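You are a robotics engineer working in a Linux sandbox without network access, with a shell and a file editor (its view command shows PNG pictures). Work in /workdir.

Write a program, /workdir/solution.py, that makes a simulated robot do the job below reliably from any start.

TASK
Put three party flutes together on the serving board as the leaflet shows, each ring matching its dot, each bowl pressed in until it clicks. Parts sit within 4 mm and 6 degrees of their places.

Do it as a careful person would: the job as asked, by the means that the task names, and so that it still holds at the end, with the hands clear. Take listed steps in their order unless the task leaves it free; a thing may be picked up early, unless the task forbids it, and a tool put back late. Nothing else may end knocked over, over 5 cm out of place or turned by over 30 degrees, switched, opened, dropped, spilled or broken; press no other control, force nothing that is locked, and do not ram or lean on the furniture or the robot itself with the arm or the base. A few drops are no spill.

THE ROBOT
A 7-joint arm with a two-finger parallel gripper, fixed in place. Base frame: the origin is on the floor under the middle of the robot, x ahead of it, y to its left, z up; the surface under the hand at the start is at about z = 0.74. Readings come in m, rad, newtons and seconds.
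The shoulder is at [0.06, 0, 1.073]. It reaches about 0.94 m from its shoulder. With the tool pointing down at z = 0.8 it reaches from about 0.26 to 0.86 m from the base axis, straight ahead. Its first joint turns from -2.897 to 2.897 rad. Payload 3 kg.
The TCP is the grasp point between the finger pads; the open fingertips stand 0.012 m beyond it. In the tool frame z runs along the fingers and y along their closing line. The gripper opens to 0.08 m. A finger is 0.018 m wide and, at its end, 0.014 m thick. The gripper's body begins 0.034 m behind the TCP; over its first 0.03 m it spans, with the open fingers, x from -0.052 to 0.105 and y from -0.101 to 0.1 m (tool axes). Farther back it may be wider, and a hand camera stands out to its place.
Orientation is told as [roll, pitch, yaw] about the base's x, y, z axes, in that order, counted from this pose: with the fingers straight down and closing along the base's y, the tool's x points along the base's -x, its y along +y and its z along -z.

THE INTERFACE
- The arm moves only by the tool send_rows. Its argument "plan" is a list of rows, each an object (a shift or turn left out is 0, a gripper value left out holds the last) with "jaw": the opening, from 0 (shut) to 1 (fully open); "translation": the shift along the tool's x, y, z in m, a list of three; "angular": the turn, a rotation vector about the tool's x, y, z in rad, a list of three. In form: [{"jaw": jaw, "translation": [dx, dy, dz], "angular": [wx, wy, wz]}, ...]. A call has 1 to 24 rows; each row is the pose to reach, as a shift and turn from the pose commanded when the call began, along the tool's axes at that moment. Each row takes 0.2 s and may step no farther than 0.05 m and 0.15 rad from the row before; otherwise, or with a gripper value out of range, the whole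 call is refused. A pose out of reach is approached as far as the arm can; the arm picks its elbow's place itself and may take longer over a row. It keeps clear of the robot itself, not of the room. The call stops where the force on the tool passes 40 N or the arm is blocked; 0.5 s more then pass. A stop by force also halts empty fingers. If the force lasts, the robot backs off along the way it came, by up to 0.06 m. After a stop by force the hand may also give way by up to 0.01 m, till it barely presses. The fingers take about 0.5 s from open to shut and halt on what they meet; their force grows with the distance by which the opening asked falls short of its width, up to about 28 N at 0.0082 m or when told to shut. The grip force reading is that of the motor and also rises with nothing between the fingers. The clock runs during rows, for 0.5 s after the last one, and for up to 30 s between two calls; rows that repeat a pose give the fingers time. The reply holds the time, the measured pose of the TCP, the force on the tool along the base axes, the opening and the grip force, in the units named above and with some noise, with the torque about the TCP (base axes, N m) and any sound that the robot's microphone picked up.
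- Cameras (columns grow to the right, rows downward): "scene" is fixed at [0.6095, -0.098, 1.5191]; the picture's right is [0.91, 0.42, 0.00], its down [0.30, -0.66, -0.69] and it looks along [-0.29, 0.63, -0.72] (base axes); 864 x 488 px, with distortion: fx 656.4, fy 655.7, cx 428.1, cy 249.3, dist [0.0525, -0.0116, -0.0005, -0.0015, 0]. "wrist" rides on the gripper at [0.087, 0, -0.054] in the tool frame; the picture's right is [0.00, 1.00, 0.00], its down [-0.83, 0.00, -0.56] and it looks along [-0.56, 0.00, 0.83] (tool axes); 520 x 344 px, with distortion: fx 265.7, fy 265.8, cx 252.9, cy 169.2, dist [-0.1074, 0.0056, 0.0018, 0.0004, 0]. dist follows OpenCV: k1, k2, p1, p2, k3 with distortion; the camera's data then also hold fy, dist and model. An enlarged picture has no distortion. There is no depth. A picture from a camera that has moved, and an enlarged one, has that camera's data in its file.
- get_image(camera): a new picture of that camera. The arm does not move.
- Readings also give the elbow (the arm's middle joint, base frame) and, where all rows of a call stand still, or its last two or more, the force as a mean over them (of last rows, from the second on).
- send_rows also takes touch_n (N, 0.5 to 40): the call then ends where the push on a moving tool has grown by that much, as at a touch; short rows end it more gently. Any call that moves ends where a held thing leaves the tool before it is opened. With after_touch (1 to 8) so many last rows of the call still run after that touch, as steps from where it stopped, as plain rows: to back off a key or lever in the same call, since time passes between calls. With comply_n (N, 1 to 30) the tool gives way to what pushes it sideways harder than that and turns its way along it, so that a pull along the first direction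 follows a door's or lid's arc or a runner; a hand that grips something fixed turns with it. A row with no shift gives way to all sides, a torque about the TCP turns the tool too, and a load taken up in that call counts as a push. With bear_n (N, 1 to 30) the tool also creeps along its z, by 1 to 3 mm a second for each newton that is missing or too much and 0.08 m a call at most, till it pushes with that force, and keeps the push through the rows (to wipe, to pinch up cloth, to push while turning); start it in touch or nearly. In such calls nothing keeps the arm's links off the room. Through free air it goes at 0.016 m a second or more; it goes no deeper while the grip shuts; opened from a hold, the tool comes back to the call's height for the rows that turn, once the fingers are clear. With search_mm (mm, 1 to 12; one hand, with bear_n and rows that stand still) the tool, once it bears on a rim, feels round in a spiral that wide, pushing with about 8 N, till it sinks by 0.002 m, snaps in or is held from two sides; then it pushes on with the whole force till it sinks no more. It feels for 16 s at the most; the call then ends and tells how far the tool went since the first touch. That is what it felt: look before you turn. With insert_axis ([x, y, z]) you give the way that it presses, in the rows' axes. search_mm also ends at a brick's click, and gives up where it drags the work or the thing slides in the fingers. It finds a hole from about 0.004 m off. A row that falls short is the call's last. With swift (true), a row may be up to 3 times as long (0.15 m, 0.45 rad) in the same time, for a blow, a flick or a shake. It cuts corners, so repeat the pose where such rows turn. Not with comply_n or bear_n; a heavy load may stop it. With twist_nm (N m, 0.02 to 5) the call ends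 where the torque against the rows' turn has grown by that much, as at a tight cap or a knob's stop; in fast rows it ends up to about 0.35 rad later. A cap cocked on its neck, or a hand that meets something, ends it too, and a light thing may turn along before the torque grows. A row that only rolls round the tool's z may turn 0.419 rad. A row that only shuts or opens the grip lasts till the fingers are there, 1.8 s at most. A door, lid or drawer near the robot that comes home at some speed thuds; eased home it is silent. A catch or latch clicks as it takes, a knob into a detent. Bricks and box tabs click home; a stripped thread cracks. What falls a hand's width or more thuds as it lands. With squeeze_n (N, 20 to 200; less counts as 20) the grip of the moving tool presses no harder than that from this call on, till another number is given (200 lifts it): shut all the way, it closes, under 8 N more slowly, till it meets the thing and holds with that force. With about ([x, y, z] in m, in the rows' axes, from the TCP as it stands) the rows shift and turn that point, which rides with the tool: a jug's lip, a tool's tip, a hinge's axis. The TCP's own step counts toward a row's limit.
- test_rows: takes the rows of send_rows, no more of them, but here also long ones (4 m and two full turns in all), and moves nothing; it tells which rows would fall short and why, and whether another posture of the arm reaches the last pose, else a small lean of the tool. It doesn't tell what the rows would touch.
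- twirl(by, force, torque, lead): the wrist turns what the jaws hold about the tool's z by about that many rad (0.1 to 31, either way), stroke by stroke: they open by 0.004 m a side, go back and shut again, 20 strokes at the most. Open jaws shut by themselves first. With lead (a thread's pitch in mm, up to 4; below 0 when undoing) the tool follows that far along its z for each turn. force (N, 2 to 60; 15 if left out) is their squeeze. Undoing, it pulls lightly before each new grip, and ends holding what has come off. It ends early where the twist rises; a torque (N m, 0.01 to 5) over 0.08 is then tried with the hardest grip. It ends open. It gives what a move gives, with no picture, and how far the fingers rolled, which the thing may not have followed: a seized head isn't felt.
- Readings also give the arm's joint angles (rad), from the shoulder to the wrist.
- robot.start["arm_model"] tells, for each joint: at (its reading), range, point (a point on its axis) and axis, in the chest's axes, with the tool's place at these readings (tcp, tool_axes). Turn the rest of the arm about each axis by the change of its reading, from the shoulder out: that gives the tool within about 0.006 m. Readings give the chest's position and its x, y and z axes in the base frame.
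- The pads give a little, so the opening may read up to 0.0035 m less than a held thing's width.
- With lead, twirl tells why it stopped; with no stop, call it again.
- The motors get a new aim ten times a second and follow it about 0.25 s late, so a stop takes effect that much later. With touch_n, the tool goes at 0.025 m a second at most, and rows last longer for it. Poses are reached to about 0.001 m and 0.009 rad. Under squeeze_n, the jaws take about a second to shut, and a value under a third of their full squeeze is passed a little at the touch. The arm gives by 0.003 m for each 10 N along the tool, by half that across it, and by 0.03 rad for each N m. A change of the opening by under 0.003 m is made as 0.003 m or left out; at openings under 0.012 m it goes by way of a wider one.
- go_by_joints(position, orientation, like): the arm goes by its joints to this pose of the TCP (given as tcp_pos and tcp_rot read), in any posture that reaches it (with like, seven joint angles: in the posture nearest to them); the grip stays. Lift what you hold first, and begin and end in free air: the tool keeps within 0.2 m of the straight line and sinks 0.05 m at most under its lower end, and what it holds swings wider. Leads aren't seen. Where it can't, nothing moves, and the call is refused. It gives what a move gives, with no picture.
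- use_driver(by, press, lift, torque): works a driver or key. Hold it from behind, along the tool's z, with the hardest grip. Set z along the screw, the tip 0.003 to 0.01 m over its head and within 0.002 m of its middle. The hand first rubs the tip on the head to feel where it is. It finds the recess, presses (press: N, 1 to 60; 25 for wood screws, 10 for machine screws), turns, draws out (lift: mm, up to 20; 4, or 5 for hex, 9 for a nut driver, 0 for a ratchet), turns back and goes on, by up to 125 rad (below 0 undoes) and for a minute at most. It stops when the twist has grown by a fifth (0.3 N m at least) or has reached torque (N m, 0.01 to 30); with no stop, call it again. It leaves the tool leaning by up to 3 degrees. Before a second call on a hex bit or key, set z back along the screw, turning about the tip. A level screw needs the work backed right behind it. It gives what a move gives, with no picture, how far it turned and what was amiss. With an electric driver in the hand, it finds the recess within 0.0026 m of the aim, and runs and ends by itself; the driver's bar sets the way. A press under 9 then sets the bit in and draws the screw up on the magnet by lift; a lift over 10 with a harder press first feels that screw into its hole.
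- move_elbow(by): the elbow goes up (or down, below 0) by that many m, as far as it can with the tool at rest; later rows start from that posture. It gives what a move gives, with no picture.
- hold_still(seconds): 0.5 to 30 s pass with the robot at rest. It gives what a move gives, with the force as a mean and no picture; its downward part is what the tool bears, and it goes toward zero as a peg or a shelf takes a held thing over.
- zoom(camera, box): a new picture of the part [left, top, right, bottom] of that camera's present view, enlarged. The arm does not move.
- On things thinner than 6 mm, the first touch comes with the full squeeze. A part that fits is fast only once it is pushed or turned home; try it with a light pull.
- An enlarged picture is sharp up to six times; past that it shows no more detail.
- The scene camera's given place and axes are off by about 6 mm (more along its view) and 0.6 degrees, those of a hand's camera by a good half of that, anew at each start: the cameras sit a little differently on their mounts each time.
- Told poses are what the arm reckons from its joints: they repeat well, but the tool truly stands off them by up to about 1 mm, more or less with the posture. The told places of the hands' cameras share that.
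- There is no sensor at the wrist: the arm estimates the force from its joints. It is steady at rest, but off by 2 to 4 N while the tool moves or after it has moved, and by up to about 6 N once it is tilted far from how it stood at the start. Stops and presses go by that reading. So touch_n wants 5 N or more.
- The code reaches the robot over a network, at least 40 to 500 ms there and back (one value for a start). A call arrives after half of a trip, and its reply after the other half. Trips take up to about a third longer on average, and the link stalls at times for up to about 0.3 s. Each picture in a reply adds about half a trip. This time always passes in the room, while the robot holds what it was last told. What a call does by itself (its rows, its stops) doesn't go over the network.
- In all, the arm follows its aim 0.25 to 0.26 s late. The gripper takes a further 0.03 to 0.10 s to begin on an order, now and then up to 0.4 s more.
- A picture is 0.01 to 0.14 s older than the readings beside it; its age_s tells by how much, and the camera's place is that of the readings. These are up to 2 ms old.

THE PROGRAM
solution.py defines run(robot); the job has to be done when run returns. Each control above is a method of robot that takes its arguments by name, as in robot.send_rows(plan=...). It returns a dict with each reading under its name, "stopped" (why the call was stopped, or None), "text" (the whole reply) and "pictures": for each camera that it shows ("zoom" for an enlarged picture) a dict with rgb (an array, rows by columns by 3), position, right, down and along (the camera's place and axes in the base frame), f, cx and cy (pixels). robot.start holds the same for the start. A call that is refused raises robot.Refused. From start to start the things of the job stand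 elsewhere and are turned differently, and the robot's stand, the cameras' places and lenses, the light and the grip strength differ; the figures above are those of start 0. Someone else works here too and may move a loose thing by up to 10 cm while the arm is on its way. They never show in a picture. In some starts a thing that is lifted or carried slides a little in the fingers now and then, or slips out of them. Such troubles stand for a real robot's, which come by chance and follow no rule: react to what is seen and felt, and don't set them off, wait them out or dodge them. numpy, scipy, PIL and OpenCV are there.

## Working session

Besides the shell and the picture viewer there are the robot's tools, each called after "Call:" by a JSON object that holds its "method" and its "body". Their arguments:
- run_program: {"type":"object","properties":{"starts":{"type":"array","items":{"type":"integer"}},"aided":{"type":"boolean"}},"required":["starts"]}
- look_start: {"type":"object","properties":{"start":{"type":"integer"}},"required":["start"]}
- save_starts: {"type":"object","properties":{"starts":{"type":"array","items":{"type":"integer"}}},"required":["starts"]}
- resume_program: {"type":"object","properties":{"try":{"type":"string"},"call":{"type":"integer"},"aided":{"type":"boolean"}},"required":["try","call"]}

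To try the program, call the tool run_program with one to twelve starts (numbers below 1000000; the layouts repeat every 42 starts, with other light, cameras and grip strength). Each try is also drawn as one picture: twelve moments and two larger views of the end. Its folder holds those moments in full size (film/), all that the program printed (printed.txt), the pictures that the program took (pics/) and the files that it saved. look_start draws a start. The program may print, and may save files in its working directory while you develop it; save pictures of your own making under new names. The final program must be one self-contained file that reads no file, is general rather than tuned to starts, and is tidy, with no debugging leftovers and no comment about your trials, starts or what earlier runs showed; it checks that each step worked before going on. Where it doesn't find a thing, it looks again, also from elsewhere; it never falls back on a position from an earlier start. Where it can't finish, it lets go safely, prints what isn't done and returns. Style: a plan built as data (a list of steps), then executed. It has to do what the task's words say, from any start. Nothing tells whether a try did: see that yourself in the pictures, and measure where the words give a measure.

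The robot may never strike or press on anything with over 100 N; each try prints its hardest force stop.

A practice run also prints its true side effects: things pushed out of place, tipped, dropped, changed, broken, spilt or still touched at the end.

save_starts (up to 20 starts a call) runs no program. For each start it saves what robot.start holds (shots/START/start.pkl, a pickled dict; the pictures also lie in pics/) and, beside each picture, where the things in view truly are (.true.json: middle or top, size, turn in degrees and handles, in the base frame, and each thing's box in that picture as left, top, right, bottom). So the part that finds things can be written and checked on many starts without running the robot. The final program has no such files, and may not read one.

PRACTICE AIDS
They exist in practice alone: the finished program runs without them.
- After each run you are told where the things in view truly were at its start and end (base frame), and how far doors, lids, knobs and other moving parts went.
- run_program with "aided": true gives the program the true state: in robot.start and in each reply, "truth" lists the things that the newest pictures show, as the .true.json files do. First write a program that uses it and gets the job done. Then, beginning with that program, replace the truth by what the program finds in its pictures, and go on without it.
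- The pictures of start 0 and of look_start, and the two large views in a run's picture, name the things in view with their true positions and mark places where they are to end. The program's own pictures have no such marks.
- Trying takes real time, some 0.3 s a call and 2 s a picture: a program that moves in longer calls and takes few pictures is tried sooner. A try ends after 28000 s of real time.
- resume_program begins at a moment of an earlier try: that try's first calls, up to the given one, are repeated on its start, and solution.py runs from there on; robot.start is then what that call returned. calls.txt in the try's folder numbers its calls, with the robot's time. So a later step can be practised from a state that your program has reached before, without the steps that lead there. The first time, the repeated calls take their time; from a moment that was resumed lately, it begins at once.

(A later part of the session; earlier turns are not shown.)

View /workdir/tmp/b.png

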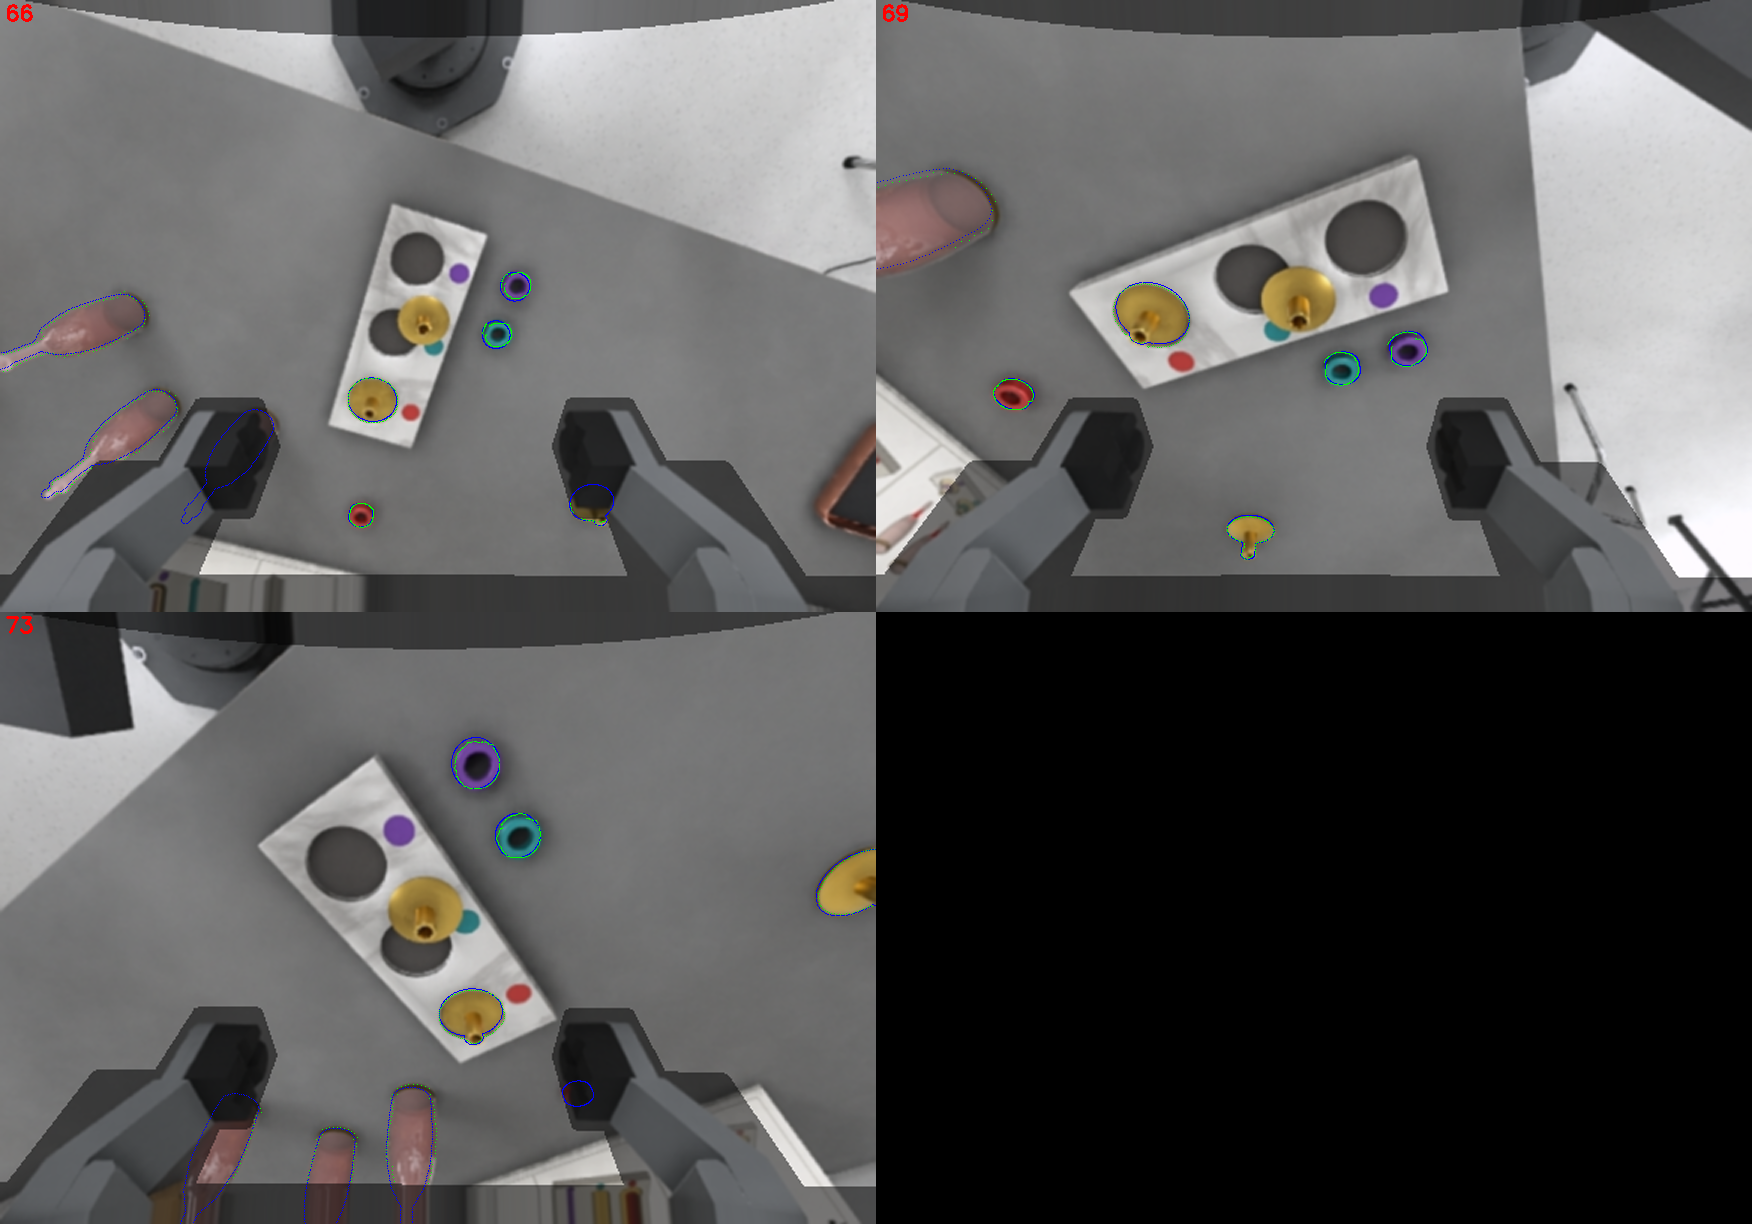

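View /workdir/tmp/a.png

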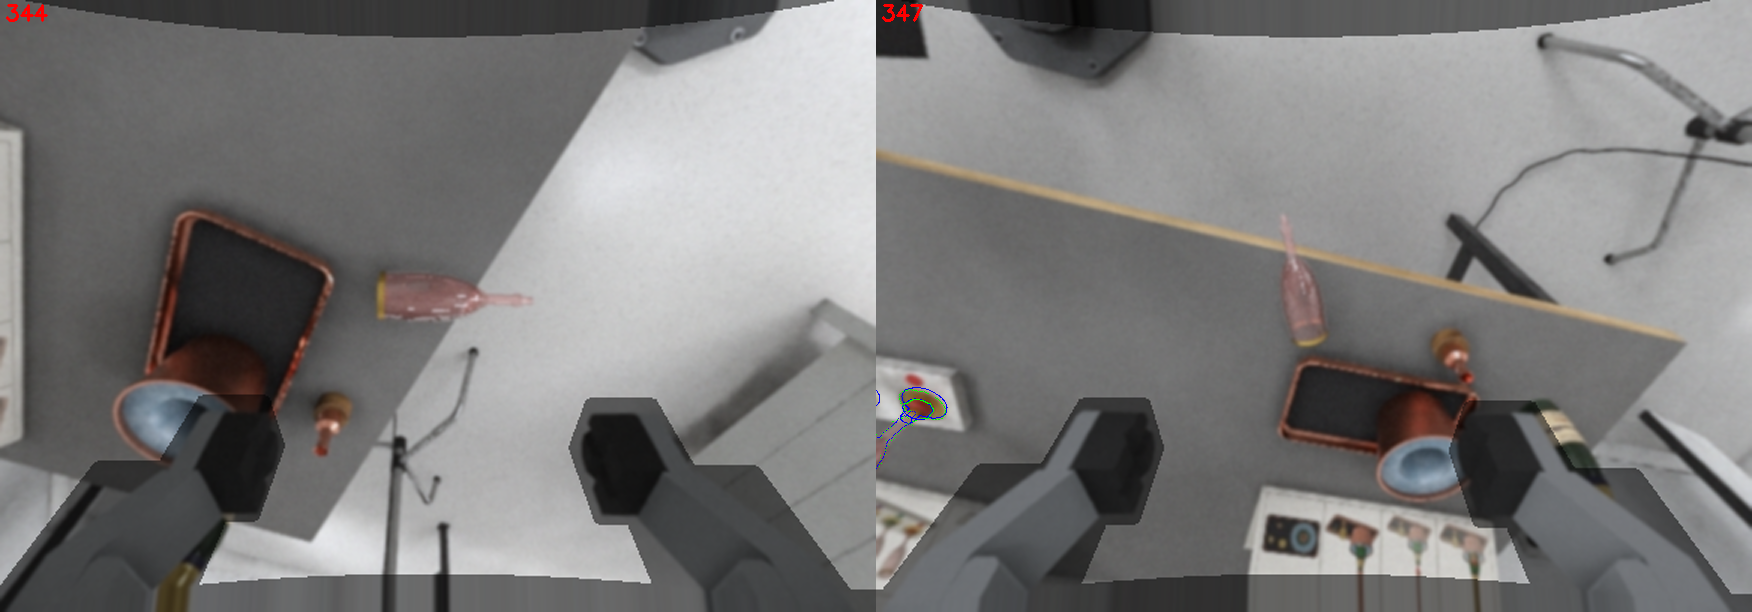

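```bash
cd /workdir && wc -l src/*.py && cat mk.sh && cat src/a_head.py src/b_view.py
```

```text
  254 src/a_head.py
  316 src/b_view.py
  156 src/c_arm.py
  203 src/d_room.py
  189 src/e_plan.py
  121 src/f_hand.py
  587 src/g_job.py
 1826 total
#!/bin/bash
cd /workdir
if [ "$1" = final ]; then cat src/*.py > solution.py; else cat src/*.py dev/rec.py $@ > solution.py; fi
python3 -c "import ast;ast.parse(open('/workdir/solution.py').read())" && python3 -c "exec(open('/workdir/solution.py').read())" && echo built
"""Put three party flutes together on the serving board.

The leaflet's order is kept: the feet go into the board's recesses, each ring goes
over the foot beside the dot of its colour, and the bowls, which stand upside down,
are taken from the side, turned over and pressed in until they click.

Lengths are in metres, angles in radians and forces in newtons.
"""
import heapq
import itertools
import warnings
from collections import Counter
from dataclasses import dataclass, replace
from functools import cached_property, lru_cache, partial
from typing import Callable

import cv2
import numpy as np
from scipy import ndimage
from scipy.optimize import least_squares
from scipy.spatial.transform import Rotation

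UP = np.array([0.0, 0.0, 1.0])
FINGERS_DOWN = np.diag([-1.0, 1.0, -1.0])
COLOURS = ("red", "teal", "purple")


class Setback(Exception):
    """A step did not go as planned and has to be taken up again."""


# ---------------------------------------------------------------- geometry

def unit(vector):
    return np.asarray(vector, float) / np.linalg.norm(vector)


def heading(angle):
    return np.array([np.cos(angle), np.sin(angle), 0.0])


def bearing(vector):
    return np.arctan2(vector[1], vector[0])


def full_circle(count):
    return np.linspace(-np.pi, np.pi, count, endpoint=False)


def turn(vector):
    return cv2.Rodrigues(np.asarray(vector, float))[0]


def turn_vector(matrix):
    return Rotation.from_matrix(matrix).as_rotvec()


def angle_between(a, b):
    return np.arctan2(np.linalg.norm(np.cross(a, b)), a @ b)


def square_to(axis):
    return unit(np.cross(axis, np.eye(3)[np.abs(axis).argmin()]))


def least_turn(a, b):
    """The smallest rotation that takes direction a to direction b."""
    about = np.cross(a, b)
    about = unit(about) if np.linalg.norm(about) > 1e-9 else square_to(a)
    return turn(about * angle_between(a, b))


def to_segment(points, a, b):
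    share = np.clip((points - a) @ (b - a) / ((b - a) @ (b - a)), 0, 1)
    return np.linalg.norm(points - a - np.outer(share, b - a), axis=1)


def hull_order(points):
    return cv2.convexHull(points.astype(np.float32), returnPoints=False)[:, 0]


def hull(points):
    return points[hull_order(points)]


def edge_normals(polygon):
    edges = np.roll(polygon, -1, axis=0) - polygon
    return edges[:, ::-1] * [1, -1] / np.linalg.norm(edges, axis=1, keepdims=True)


def outside(polygons, points):
    """Signed distance of plane points from a union of convex polygons."""
    distances = []
    for polygon in polygons:
        normals = edge_normals(polygon)
        distances.append((points @ normals.T - (normals * polygon).sum(1)).max(1))
    return np.min(distances, axis=0)


def disc(radius):
    return cv2.getStructuringElement(cv2.MORPH_ELLIPSE, (2 * radius + 1,) * 2)


def paint(mask, polygon, value=1, grow=0):
    corners = np.round(np.clip(polygon, -2e4, 2e4)).astype(np.int32)
    cv2.fillConvexPoly(mask, corners, value)
    if grow:
        cv2.polylines(mask, [corners], True, value, int(2 * grow))


@dataclass(eq=False)
class Pose:
    """A frame: its origin, and its axes as columns."""
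    place: np.ndarray
    axes: np.ndarray

    def out(self, points):
        return np.asarray(points) @ self.axes.T + self.place

    def into(self, points):
        return (np.asarray(points) - self.place) @ self.axes

    def inverse(self):
        return Pose(-self.place @ self.axes, self.axes.T)

    def shifted(self, by):
        return Pose(self.place + by, self.axes)

    def line_to(self, goal, stride=0.04, swing=0.12):
        """Evenly spaced poses that lead from here to the goal."""
        shift, spin = goal.place - self.place, turn_vector(goal.axes @ self.axes.T)
        count = int(max(np.linalg.norm(shift) / stride, np.linalg.norm(spin) / swing)) + 1
        return [Pose(self.place + shift * share, turn(spin * share) @ self.axes)
                for share in np.arange(1, count + 1) / count]


# ---------------------------------------------------------------- the things of the job

class Shape:
    """A turned shape made of convex pieces, each a list of (height, radius) in mm."""

    def __init__(self, waist, *pieces, creases=()):
        self.waist = waist / 1000                  # height of the thickest place
        self.creases = np.array(creases) / 1000    # circles that show within the outline
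        self.pieces = [np.array(piece) / 1000 for piece in pieces]
        self.length, self.radius = np.vstack(self.pieces).max(0)
        self.sections = [hull(np.vstack([piece, piece * [1, -1]])) for piece in self.pieces]


SHAPES = {
    "dot": Shape(0, [(0, 11), (0.1, 11)]),
    "foot": Shape(3, [(0, 27.4), (2.1, 28.7), (8.5, 7.8)], [(6, 7.8), (31.3, 7.8), (32, 7.1)], creases=[(32, 5.5)]),
    "ring": Shape(5.5, [(0, 13.8), (1.6, 15.5), (9.4, 15.5), (11, 13.8)], creases=[(11, 9.5)]),
    "bowl": Shape(45, [(0, 22.2), (12, 23.5), (30, 24), (50, 23.8), (60, 23.2), (70, 21.4), (80, 18.7),
                       (90, 15.6), (106, 5.3)],
                  [(104, 5.3), (131.5, 5.3)],
                  [(130.6, 5.3), (136.4, 6.7), (140, 6.7)],
                  [(138, 3.7), (150.5, 3.7), (152, 2.3)],
                  creases=[(0, 22.2), (3, 22.5), (106, 5.3), (140, 6.7)]),
}
PARTS = {("foot", "gold"): 3, ("bowl", "pink"): 3, **{("ring", colour): 1 for colour in COLOURS}}
PIN_LENGTH = 0.012
RING_REST = 0.008                          # height of a ring's underside on its foot


@dataclass(eq=False)
class Thing:
    """A turned thing. A bowl's axis runs from its rim to its pin."""
    kind: str
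    colour: str
    base: np.ndarray
    axis: np.ndarray

    @property
    def shape(self):
        return SHAPES[self.kind]

    @property
    def middle(self):
        return self.at(self.shape.waist)

    @property
    def sort(self):
        return self.kind, self.colour

    @property
    def standing(self):
        return self.axis[2] > 0.995

    def at(self, height):
        return self.base + height * self.axis

    def agrees_with(self, other):
        return (self.sort == other.sort and np.linalg.norm(self.middle - other.middle) < 0.004
                and angle_between(self.axis, other.axis) < 0.08)

    def moved(self, by):
        return replace(self, base=by.out(self.base), axis=by.axes @ self.axis)

    def circles(self, sizes, count):
        """Points round the axis for each (height, radius)."""
        across, angles = square_to(self.axis), full_circle(count)
        circle = np.outer(np.cos(angles), across) + np.outer(np.sin(angles), np.cross(self.axis, across))
        return [self.at(height) + radius * circle for height, radius in sizes]

    def surface(self, count, girth=1.0):
        """Points round each convex piece."""
        return [np.vstack(self.circles(piece * [1, girth], count)) for piece in self.shape.pieces]

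    def distance(self, points):
        offsets = points - self.base
        heights = offsets @ self.axis
        radii = np.sqrt(np.maximum((offsets ** 2).sum(1) - heights ** 2, 0))
        return outside(self.shape.sections, np.column_stack([heights, radii]))


@dataclass(eq=False)
class Board:
    """The serving board. Its frame lies in the middle of its top, x along its length."""
    frame: Pose
    colours: tuple

    SIZE = np.array([0.270, 0.104, 0.018])
    PITCH, DOT_Y, RECESS_Y, RECESS_RADIUS, RECESS_DEPTH = 0.088, -0.037, 0.0105, 0.0293, 0.006

    def spot(self, colour, y, z=0.0):
        return self.frame.out([(self.colours.index(colour) - 1) * self.PITCH, y, z])

    @cached_property
    def dots(self):
        return [Thing("dot", colour, self.spot(colour, self.DOT_Y), UP) for colour in self.colours]

    def seat(self, kind, colour):
        """The part as it is to end at the dot of this colour."""
        floor = self.spot(colour, self.RECESS_Y, -self.RECESS_DEPTH)
        if kind == "foot":
            return Thing(kind, "gold", floor, UP)
        if kind == "ring":
            return Thing(kind, colour, floor + RING_REST * UP, UP)
        rim = SHAPES["foot"].length + SHAPES["bowl"].length - PIN_LENGTH
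        return Thing(kind, "pink", floor + rim * UP, -UP)

    def nudged(self, shift, angle):
        return replace(self, frame=Pose(self.frame.place + shift, turn(angle * UP) @ self.frame.axes))

    def corners(self):
        signs = np.array(list(itertools.product((-0.5, 0.5), (-0.5, 0.5), (-1, 0))))
        return self.frame.out(signs * self.SIZE)

    def distance(self, points):
        beyond = np.abs(self.frame.into(points) + UP * self.SIZE / 2) - self.SIZE / 2
        return np.linalg.norm(np.maximum(beyond, 0), axis=-1) + np.minimum(beyond.max(-1), 0)


# ---------------------------------------------------------------- seeing

# Hue, its tolerance (degrees), and the least and the greatest saturation.
TINTS = {"gold": (42, 11, 0.30, 1.1), "red": (1, 14, 0.42, 1.1), "teal": (183, 16, 0.28, 1.1),
         "purple": (269, 16, 0.25, 1.1), "pink": (2, 19, 0.11, 0.58)}
TINTED_GIRTH = 0.96                        # a bowl's clear wall mirrors at its very edge

# How far a fit may shift a thing along x, y and z and turn it about them.
STANDING = (0.03, 0.03, 0, 0, 0, 0)
LYING = (0.03, 0.03, 0, 0, 0, 0.5)
ANYHOW = (0.02, 0.02, 0.02, 0.4, 0.4, 0.4)
NEARBY = (0.004, 0.004, 0.0003, 0, 0, 0.03)
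SEATED = (0.002, 0.002, 0.002, 0.04, 0.04, 0)
# The same in the fingers, which close along y; z is the part's axis.
SLID = {"foot": (0.0003, 0.0007, 0.006, 0.003, 0.005, 0), "ring": (0.0006, 0.0007, 0.006, 0.003, 0.005, 0),
        "bowl": (0.002, 0.0007, 0.006, 0.003, 0.005, 0)}
SWUNG = (0.004, 0.0007, 0.007, 0.003, 0.15, 0)


class View:
    """A picture without lens distortion or colour cast, and the camera that took it."""

    def __init__(self, picture, mount):
        rgb = np.asarray(picture["rgb"], np.float32) / 255
        self.told = Pose(np.array(picture["position"]),
                         np.column_stack([picture[key] for key in ("right", "down", "along")]))
        self.remount(mount)
        self.focal, self.centre = picture["f"], np.array([picture["cx"], picture["cy"]])
        self.hidden = np.zeros(rgb.shape[:2], np.uint8)
        pixels = rgb[::3, ::3].reshape(-1, 3)
        pixels = pixels[(pixels.max(1) < 0.95) & (pixels.min(1) > np.maximum(0.12, 0.7 * pixels.max(1)))]
        if len(pixels) > 500:
            rgb = rgb / np.median(pixels / pixels.mean(1, keepdims=True), axis=0)
        if picture.get("dist") is not None:
            rgb = self.straighten(rgb, picture)
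        self.rgb = cv2.GaussianBlur(rgb, (0, 0), 0.7)
        self.hue, self.saturation, self.value = cv2.split(cv2.cvtColor(self.rgb, cv2.COLOR_RGB2HSV))
        self.masks = {}

    def straighten(self, rgb, picture, border=32):
        (cx, cy), (rows, columns) = self.centre, rgb.shape[:2]
        lens = np.array([[self.focal, 0, cx], [0, picture.get("fy", self.focal), cy], [0, 0, 1]])
        ideal = np.array([[self.focal, 0, cx + border], [0, self.focal, cy + border], [0, 0, 1]])
        x, y = cv2.initUndistortRectifyMap(lens, np.array(picture["dist"], float), None, ideal,
                                           (columns + 2 * border, rows + 2 * border), cv2.CV_32FC1)
        self.centre = self.centre + border
        self.hidden = ((x < 1) | (x > columns - 2) | (y < 1) | (y > rows - 2)).astype(np.uint8)
        return cv2.remap(rgb, x, y, cv2.INTER_LINEAR, borderMode=cv2.BORDER_REPLICATE)

    def remount(self, mount):
        """Correct the camera's told pose by a shift and a turn in its own axes."""
        self.camera = Pose(self.told.out(mount[:3]), self.told.axes @ turn(mount[3:]))

    def depth(self, points):
        return self.camera.into(points)[..., 2]

    def scale(self, point):
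        """Pixels per metre at a point."""
        return self.focal / max(self.depth(point), 0.02)

    def project(self, points):
        local = self.camera.into(points)
        return self.centre + self.focal * local[..., :2] / np.maximum(local[..., 2:], 0.005)

    def rays(self, pixels):
        return (np.asarray(pixels) - self.centre) / self.focal @ self.camera.axes[:, :2].T + self.camera.axes[:, 2]

    def on_level(self, pixels, height):
        """Where the rays through pixels meet a level plane."""
        rays = self.rays(pixels)
        return self.camera.place + rays * (height - self.camera.place[2]) / np.minimum(rays[..., 2:], -1e-3)

    def sample(self, image, pixels, beyond=0):
        return ndimage.map_coordinates(image, [pixels[..., 1], pixels[..., 0]], np.float32, 1, cval=beyond)

    def shows(self, pixels):
        return self.sample(self.hidden, pixels, beyond=1) < 0.5

    def hide(self, boxes, balls):
        """Mark the pixels that the robot covers."""
        for corners in boxes:
            if self.depth(corners).min() > 0.02:
                paint(self.hidden, hull(self.project(corners)), grow=3)
        for *centre, radius in balls:
            if self.depth(centre) > 3 * radius:
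                pixel = np.round(self.project(centre)).astype(int).tolist()
                cv2.circle(self.hidden, pixel, int((radius + 0.015) * self.scale(centre)), 1, -1)

    def mask(self, colour, lax=False):
        """The pixels of a colour; if lax, also where it is washed out, and with a bowl's gilt rim."""
        if (colour, lax) not in self.masks:
            hue, tolerance, least, most = TINTS[colour]
            mask = ((np.abs((self.hue - hue + 180) % 360 - 180) < tolerance) & (self.value > 0.08)
                    & (self.saturation > (min(least, 0.25) if lax else least)) & (self.saturation < most))
            if lax and colour == "pink":
                mask |= (self.hue < 53) & (self.saturation > 0.3)
            self.masks[colour, lax] = mask.astype(np.uint8)
        return self.masks[colour, lax]

    def plain(self, grey):
        """Pixels that look like bare table of the given brightness."""
        shade = np.log(cv2.GaussianBlur(self.value, (0, 0), 1.0) / grey + 1e-3)
        even = cv2.morphologyEx(shade, cv2.MORPH_GRADIENT, disc(1)) < 0.14
        return ((self.saturation < 0.11) & (shade > -0.75) & (shade < 0.36) & even).astype(np.uint8)

    def loops(self, thing, tinted=True):
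        """For each convex piece of a thing, the points on it that make its outline, or that of its colour."""
        girth = TINTED_GIRTH if tinted and thing.kind == "bowl" else 1.0
        return [points[hull_order(self.project(points))] for points in thing.surface(48, girth)]

    def outlines(self, thing):
        return [self.project(loop) for loop in self.loops(thing)]

    def cover(self, things, grow=0.0):
        mask = np.zeros_like(self.hidden)
        for thing in things:
            if self.depth(thing.middle) > 0.03:
                for polygon in self.outlines(thing):
                    paint(mask, polygon, grow=np.ceil(grow * self.scale(thing.middle)))
        return mask

    def presence(self, thing):
        """The share of a thing's picture that is not blank, or None where too little of it shows."""
        if self.shows(self.project(np.vstack(thing.surface(8)))).mean() < 0.7:
            return None
        covered = self.cover([thing]) > self.hidden
        if covered.sum() < 20:
            return None
        return np.mean((self.saturation[covered] > 0.1) | (self.value[covered] < 0.2))

    def trace(self, loops, count, creases=()):
        """Points spread along the common outline of loops and along creases, with their normals in the picture."""
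        polygons = [self.project(loop) for loop in (*loops, *creases)]
        spacing = sum(cv2.arcLength(polygon.astype(np.float32), True) for polygon in polygons) / count
        points, normals = [], []
        for index, (loop, polygon) in enumerate(zip((*loops, *creases), polygons)):
            run_up = np.r_[0, np.cumsum(np.linalg.norm(np.roll(polygon, -1, axis=0) - polygon, axis=1))]
            marks = np.arange(0, run_up[-1] - 1e-6, spacing)
            spots = np.column_stack([np.interp(marks, run_up, np.r_[column, column[0]]) for column in loop.T])
            kept = (outside(polygons[:len(loops)], self.project(spots)) > -0.2) | (index >= len(loops))
            points.append(spots[kept])
            normals.append(edge_normals(polygon)[np.searchsorted(run_up, marks[kept], "right") - 1])
        return np.vstack(points), np.vstack(normals)

    def rim(self, thing, count=140):
        """Pixels along a thing's expected outline, with their outward normals."""
        points, normals = self.trace(self.loops(thing), count)
        return self.project(points), normals

    @cached_property
    def grain(self):
        """How sharply the colour changes at each pixel, as a vector at twice the angle of that change."""
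        slopes = 8 * (cv2.Scharr(self.rgb, -1, 1, 0) + 1j * cv2.Scharr(self.rgb, -1, 0, 1))
        grain = (slopes ** 2).sum(2) / ((np.abs(slopes) ** 2).sum(2) + 1) ** 0.75 * (1 - self.hidden)
        return np.dstack([grain.real, grain.imag]).astype(np.float32)

    def agreement(self, points, normals, blur):
        """For each row of points on a contour, how well they lie on edges that run the same way."""
        pixels = self.project(points).astype(np.float32)
        grain = cv2.remap(cv2.GaussianBlur(self.grain, (0, 0), blur), pixels, None, cv2.INTER_LINEAR)
        twice = (normals @ [1, 1j]) ** 2
        return (grain[..., 0] * twice.real + grain[..., 1] * twice.imag).mean(-1)

    def tint(self, points, colour):
        """For each row of points, the share of those in view that show a colour."""
        layers = np.dstack([self.mask(colour, lax=True) & ~self.hidden, 1 - self.hidden])
        tinted, shown = cv2.remap(layers, self.project(points).astype(np.float32), None, cv2.INTER_NEAREST).sum(1).T
        return tinted / np.maximum(shown, 1)

    def edges(self, thing, reach):
        """Where the thing's colour ends near its expected outline, and how much of that outline shows."""
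        pixels, normals = self.rim(thing)
        shown = self.shows(pixels)
        pixels, normals = pixels[shown], normals[shown]
        if len(pixels) < 8:
            return np.zeros((0, 2)), len(shown)
        span = max(reach * self.scale(thing.middle), 3.0)
        steps = np.arange(-span - 2, span + 2.1, 0.5)
        lines = pixels[:, None] + steps[:, None] * normals[:, None]
        tinted = self.sample(self.mask(thing.colour, lax=True), lines)
        colours = np.stack([self.sample(channel, lines) for channel in cv2.split(self.rgb)], axis=-1)
        contrast = np.linalg.norm(ndimage.gaussian_filter1d(colours, 1.0, axis=1, order=1), axis=-1)
        ending = -ndimage.gaussian_filter1d(tinted, 4.0, axis=1, order=1, mode="nearest")
        fitting = (ending > 0.045) & self.shows(lines) & (np.abs(steps) <= span)
        merit = fitting * np.sqrt(contrast) * (np.abs(ending) / (1 + (steps / span) ** 2)) ** 0.3
        rows = np.flatnonzero(fitting.any(1))
        best = merit[rows].argmax(1)
        before, peak, after = (contrast[rows, best + k] for k in (-1, 0, 1))
        fine = np.clip(0.5 * (after - before) / np.maximum(2 * peak - before - after, 1e-6), -1.5, 1.5)
        return pixels[rows] + (steps[best] + 0.5 * fine)[:, None] * normals[rows], max(shown.sum(), 0.3 * len(shown))

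    def misfit(self, thing, edges):
        """Distances of edge pixels from the thing's outline, in units of what a good fit leaves."""
        leeway = 0.0007 if thing.kind == "bowl" else 0.0003
        return outside(self.outlines(thing), edges) / max(0.5, leeway * self.scale(thing.middle))

    def support(self, thing):
        """The share of the thing's expected outline that the picture bears out."""
        edges, expected = self.edges(thing, 0.003)
        return np.sum(np.abs(self.misfit(thing, edges)) < 3) / expected

    def spill(self, thing, others):
        """The share of the thing's outline beyond which a like colour goes on, other things apart."""
        pixels, normals = self.rim(thing)
        pixels = pixels + (3 + 0.003 * self.scale(thing.middle)) * normals
        hue, tolerance, least, _ = TINTS[thing.colour]
        like = (np.abs((self.hue - hue + 180) % 360 - 180) < tolerance + 10) & (self.saturation > 0.8 * least)
        return self.sample(like & ~self.hidden & ~self.cover(others, 0.003), pixels).mean()

    def blobs(self, mask, least):
        """The middles and half widths of the thick places in a mask, thickest first."""
        thickness = cv2.distanceTransform(mask, cv2.DIST_L2, 5)
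        for _ in range(25):
            _, half_width, _, pixel = cv2.minMaxLoc(thickness)
            if half_width < least:
                return
            yield np.array(pixel, float), half_width
            cv2.circle(thickness, pixel, int(1.8 * half_width) + 1, 0, -1)


def soften(misfit):
    """Residuals that give stray edge pixels little say."""
    return np.sign(misfit) * np.sqrt(np.log1p(misfit ** 2))


def adjust(views, build, count, reaches):
    """The values, each of spread 1, for which the things build(values) lie on their pictured outlines."""
    values = np.zeros(count)
    for reach in reaches:
        found = [(view, index, view.edges(thing, reach)[0])
                 for index, thing in enumerate(build(values)) for view in views]

        def residuals(trial):
            things, slack = build(trial), reach / reaches[-1]
            return np.concatenate([trial / slack] + [soften(view.misfit(things[index], edges) / slack)
                                                     for view, index, edges in found if len(edges)])

        def slopes(trial):
            here = residuals(trial)
            return np.column_stack([(residuals(trial + step) - here) / 1e-3 for step in 1e-3 * np.eye(count)])

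        values = least_squares(residuals, values, slopes, method="lm", max_nfev=10, ftol=1e-3).x
    return values


def fit(views, thing, freedom, axes=np.eye(3), reaches=(0.012, 0.005, 0.002)):
    """The thing, moved within the given freedom (along the given axes) onto its pictured outline."""
    freedom = np.array(freedom, float)
    free = np.flatnonzero(freedom)

    def build(values):
        change = np.zeros(6)
        change[free] = values * freedom[free]
        spin = turn(axes @ change[3:])
        return [thing.moved(Pose(thing.middle + axes @ change[:3] - spin @ thing.middle, spin))]

    return build(adjust(views, build, len(free), reaches))[0]


def match(view, thing, freedom, frame=None, crowd=1500):
    """The thing, moved in a frame so that all its contours lie on the picture's edges, and how well they do.

    This is finer than a fit to the thing's colour. A crowd of trial moves is bred from its best members
    while the picture is made ever sharper.
    """
    def moves(trials):
        spins = Rotation.from_rotvec((trials * freedom)[:, 3:] @ frame.axes.T).as_matrix()
        return frame.out((trials * freedom)[:, :3]) - spins @ frame.place, spins

    frame, dice = frame or Pose(thing.middle, np.eye(3)), np.random.default_rng(0)
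    best, core = Pose(np.zeros(3), np.eye(3)), np.vstack(thing.surface(8, 0.75))
    trials = dice.normal(size=(2 * crowd, 6)) * dice.uniform(0, 1.5, (2 * crowd, 1))
    for blur in np.geomspace(3.5, 0.3, 14):
        moved = thing.moved(best)
        points, normals = view.trace(view.loops(moved, tinted=False), 400, moved.circles(thing.shape.creases, 48))
        shown = view.shows(view.project(points))
        if shown.sum() < 40:
            return thing, 0.0
        shifts, spins = moves(trials)
        contours, cores = (part @ spins.transpose(0, 2, 1) + shifts[:, None] for part in (best.into(points[shown]), core))
        scores = view.agreement(contours, normals[shown], blur) * np.clip(2.5 * view.tint(cores, thing.colour), 0.1, 1)
        order = np.argsort(-scores / np.prod(1 + trials ** 2, axis=1) ** 0.04)[:40]
        best = Pose(shifts[order[0]], spins[order[0]])
        a, b, c = trials[dice.choice(order, (3, crowd))]
        trials = np.vstack([trials[order], a + 0.6 * (b - c) + 0.02 * blur * dice.normal(size=(crowd, 6))])
    return thing.moved(best), scores[order[0]]


def fit_board(views, board, shift=0.01, angle=0.1):
    def build(values):
        return board.nudged(np.r_[shift * values[:2], 0], angle * values[2])

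    return build(adjust(views, lambda values: build(values).dots, 3, (0.008, 0.002)))


def find_board(view, top):
    """The board in a view: three evenly spaced dots in a row with dark recesses beside them."""
    spots = []
    for colour in COLOURS:
        seen = [(view.on_level(pixel, top), size) for pixel, size in view.blobs(view.mask(colour), 1.5)]
        spots.append([spot for spot, size in seen if 0.3 < size / view.scale(spot) / SHAPES["dot"].radius < 1.5])
    for trio in itertools.product(*spots):
        for order in itertools.permutations(range(3)):
            first, middle, last = (trio[index] for index in order)
            if (abs(np.linalg.norm(last - first) - 2 * Board.PITCH) > 0.014
                    or np.linalg.norm((first + last) / 2 - middle) > 0.008):
                continue
            axes = turn(bearing(last - first) * UP)
            board = Board(Pose(middle - Board.DOT_Y * axes[:, 1], axes), tuple(COLOURS[index] for index in order))
            row = board.frame.out([[k * Board.PITCH / 2, Board.RECESS_Y, 0] for k in range(-2, 3)])
            whiteness = view.sample(view.rgb.min(2), view.project(row))
            if whiteness[1::2].mean() > 1.3 * whiteness[::2].mean():
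                return fit_board([view], board)
    return None
```

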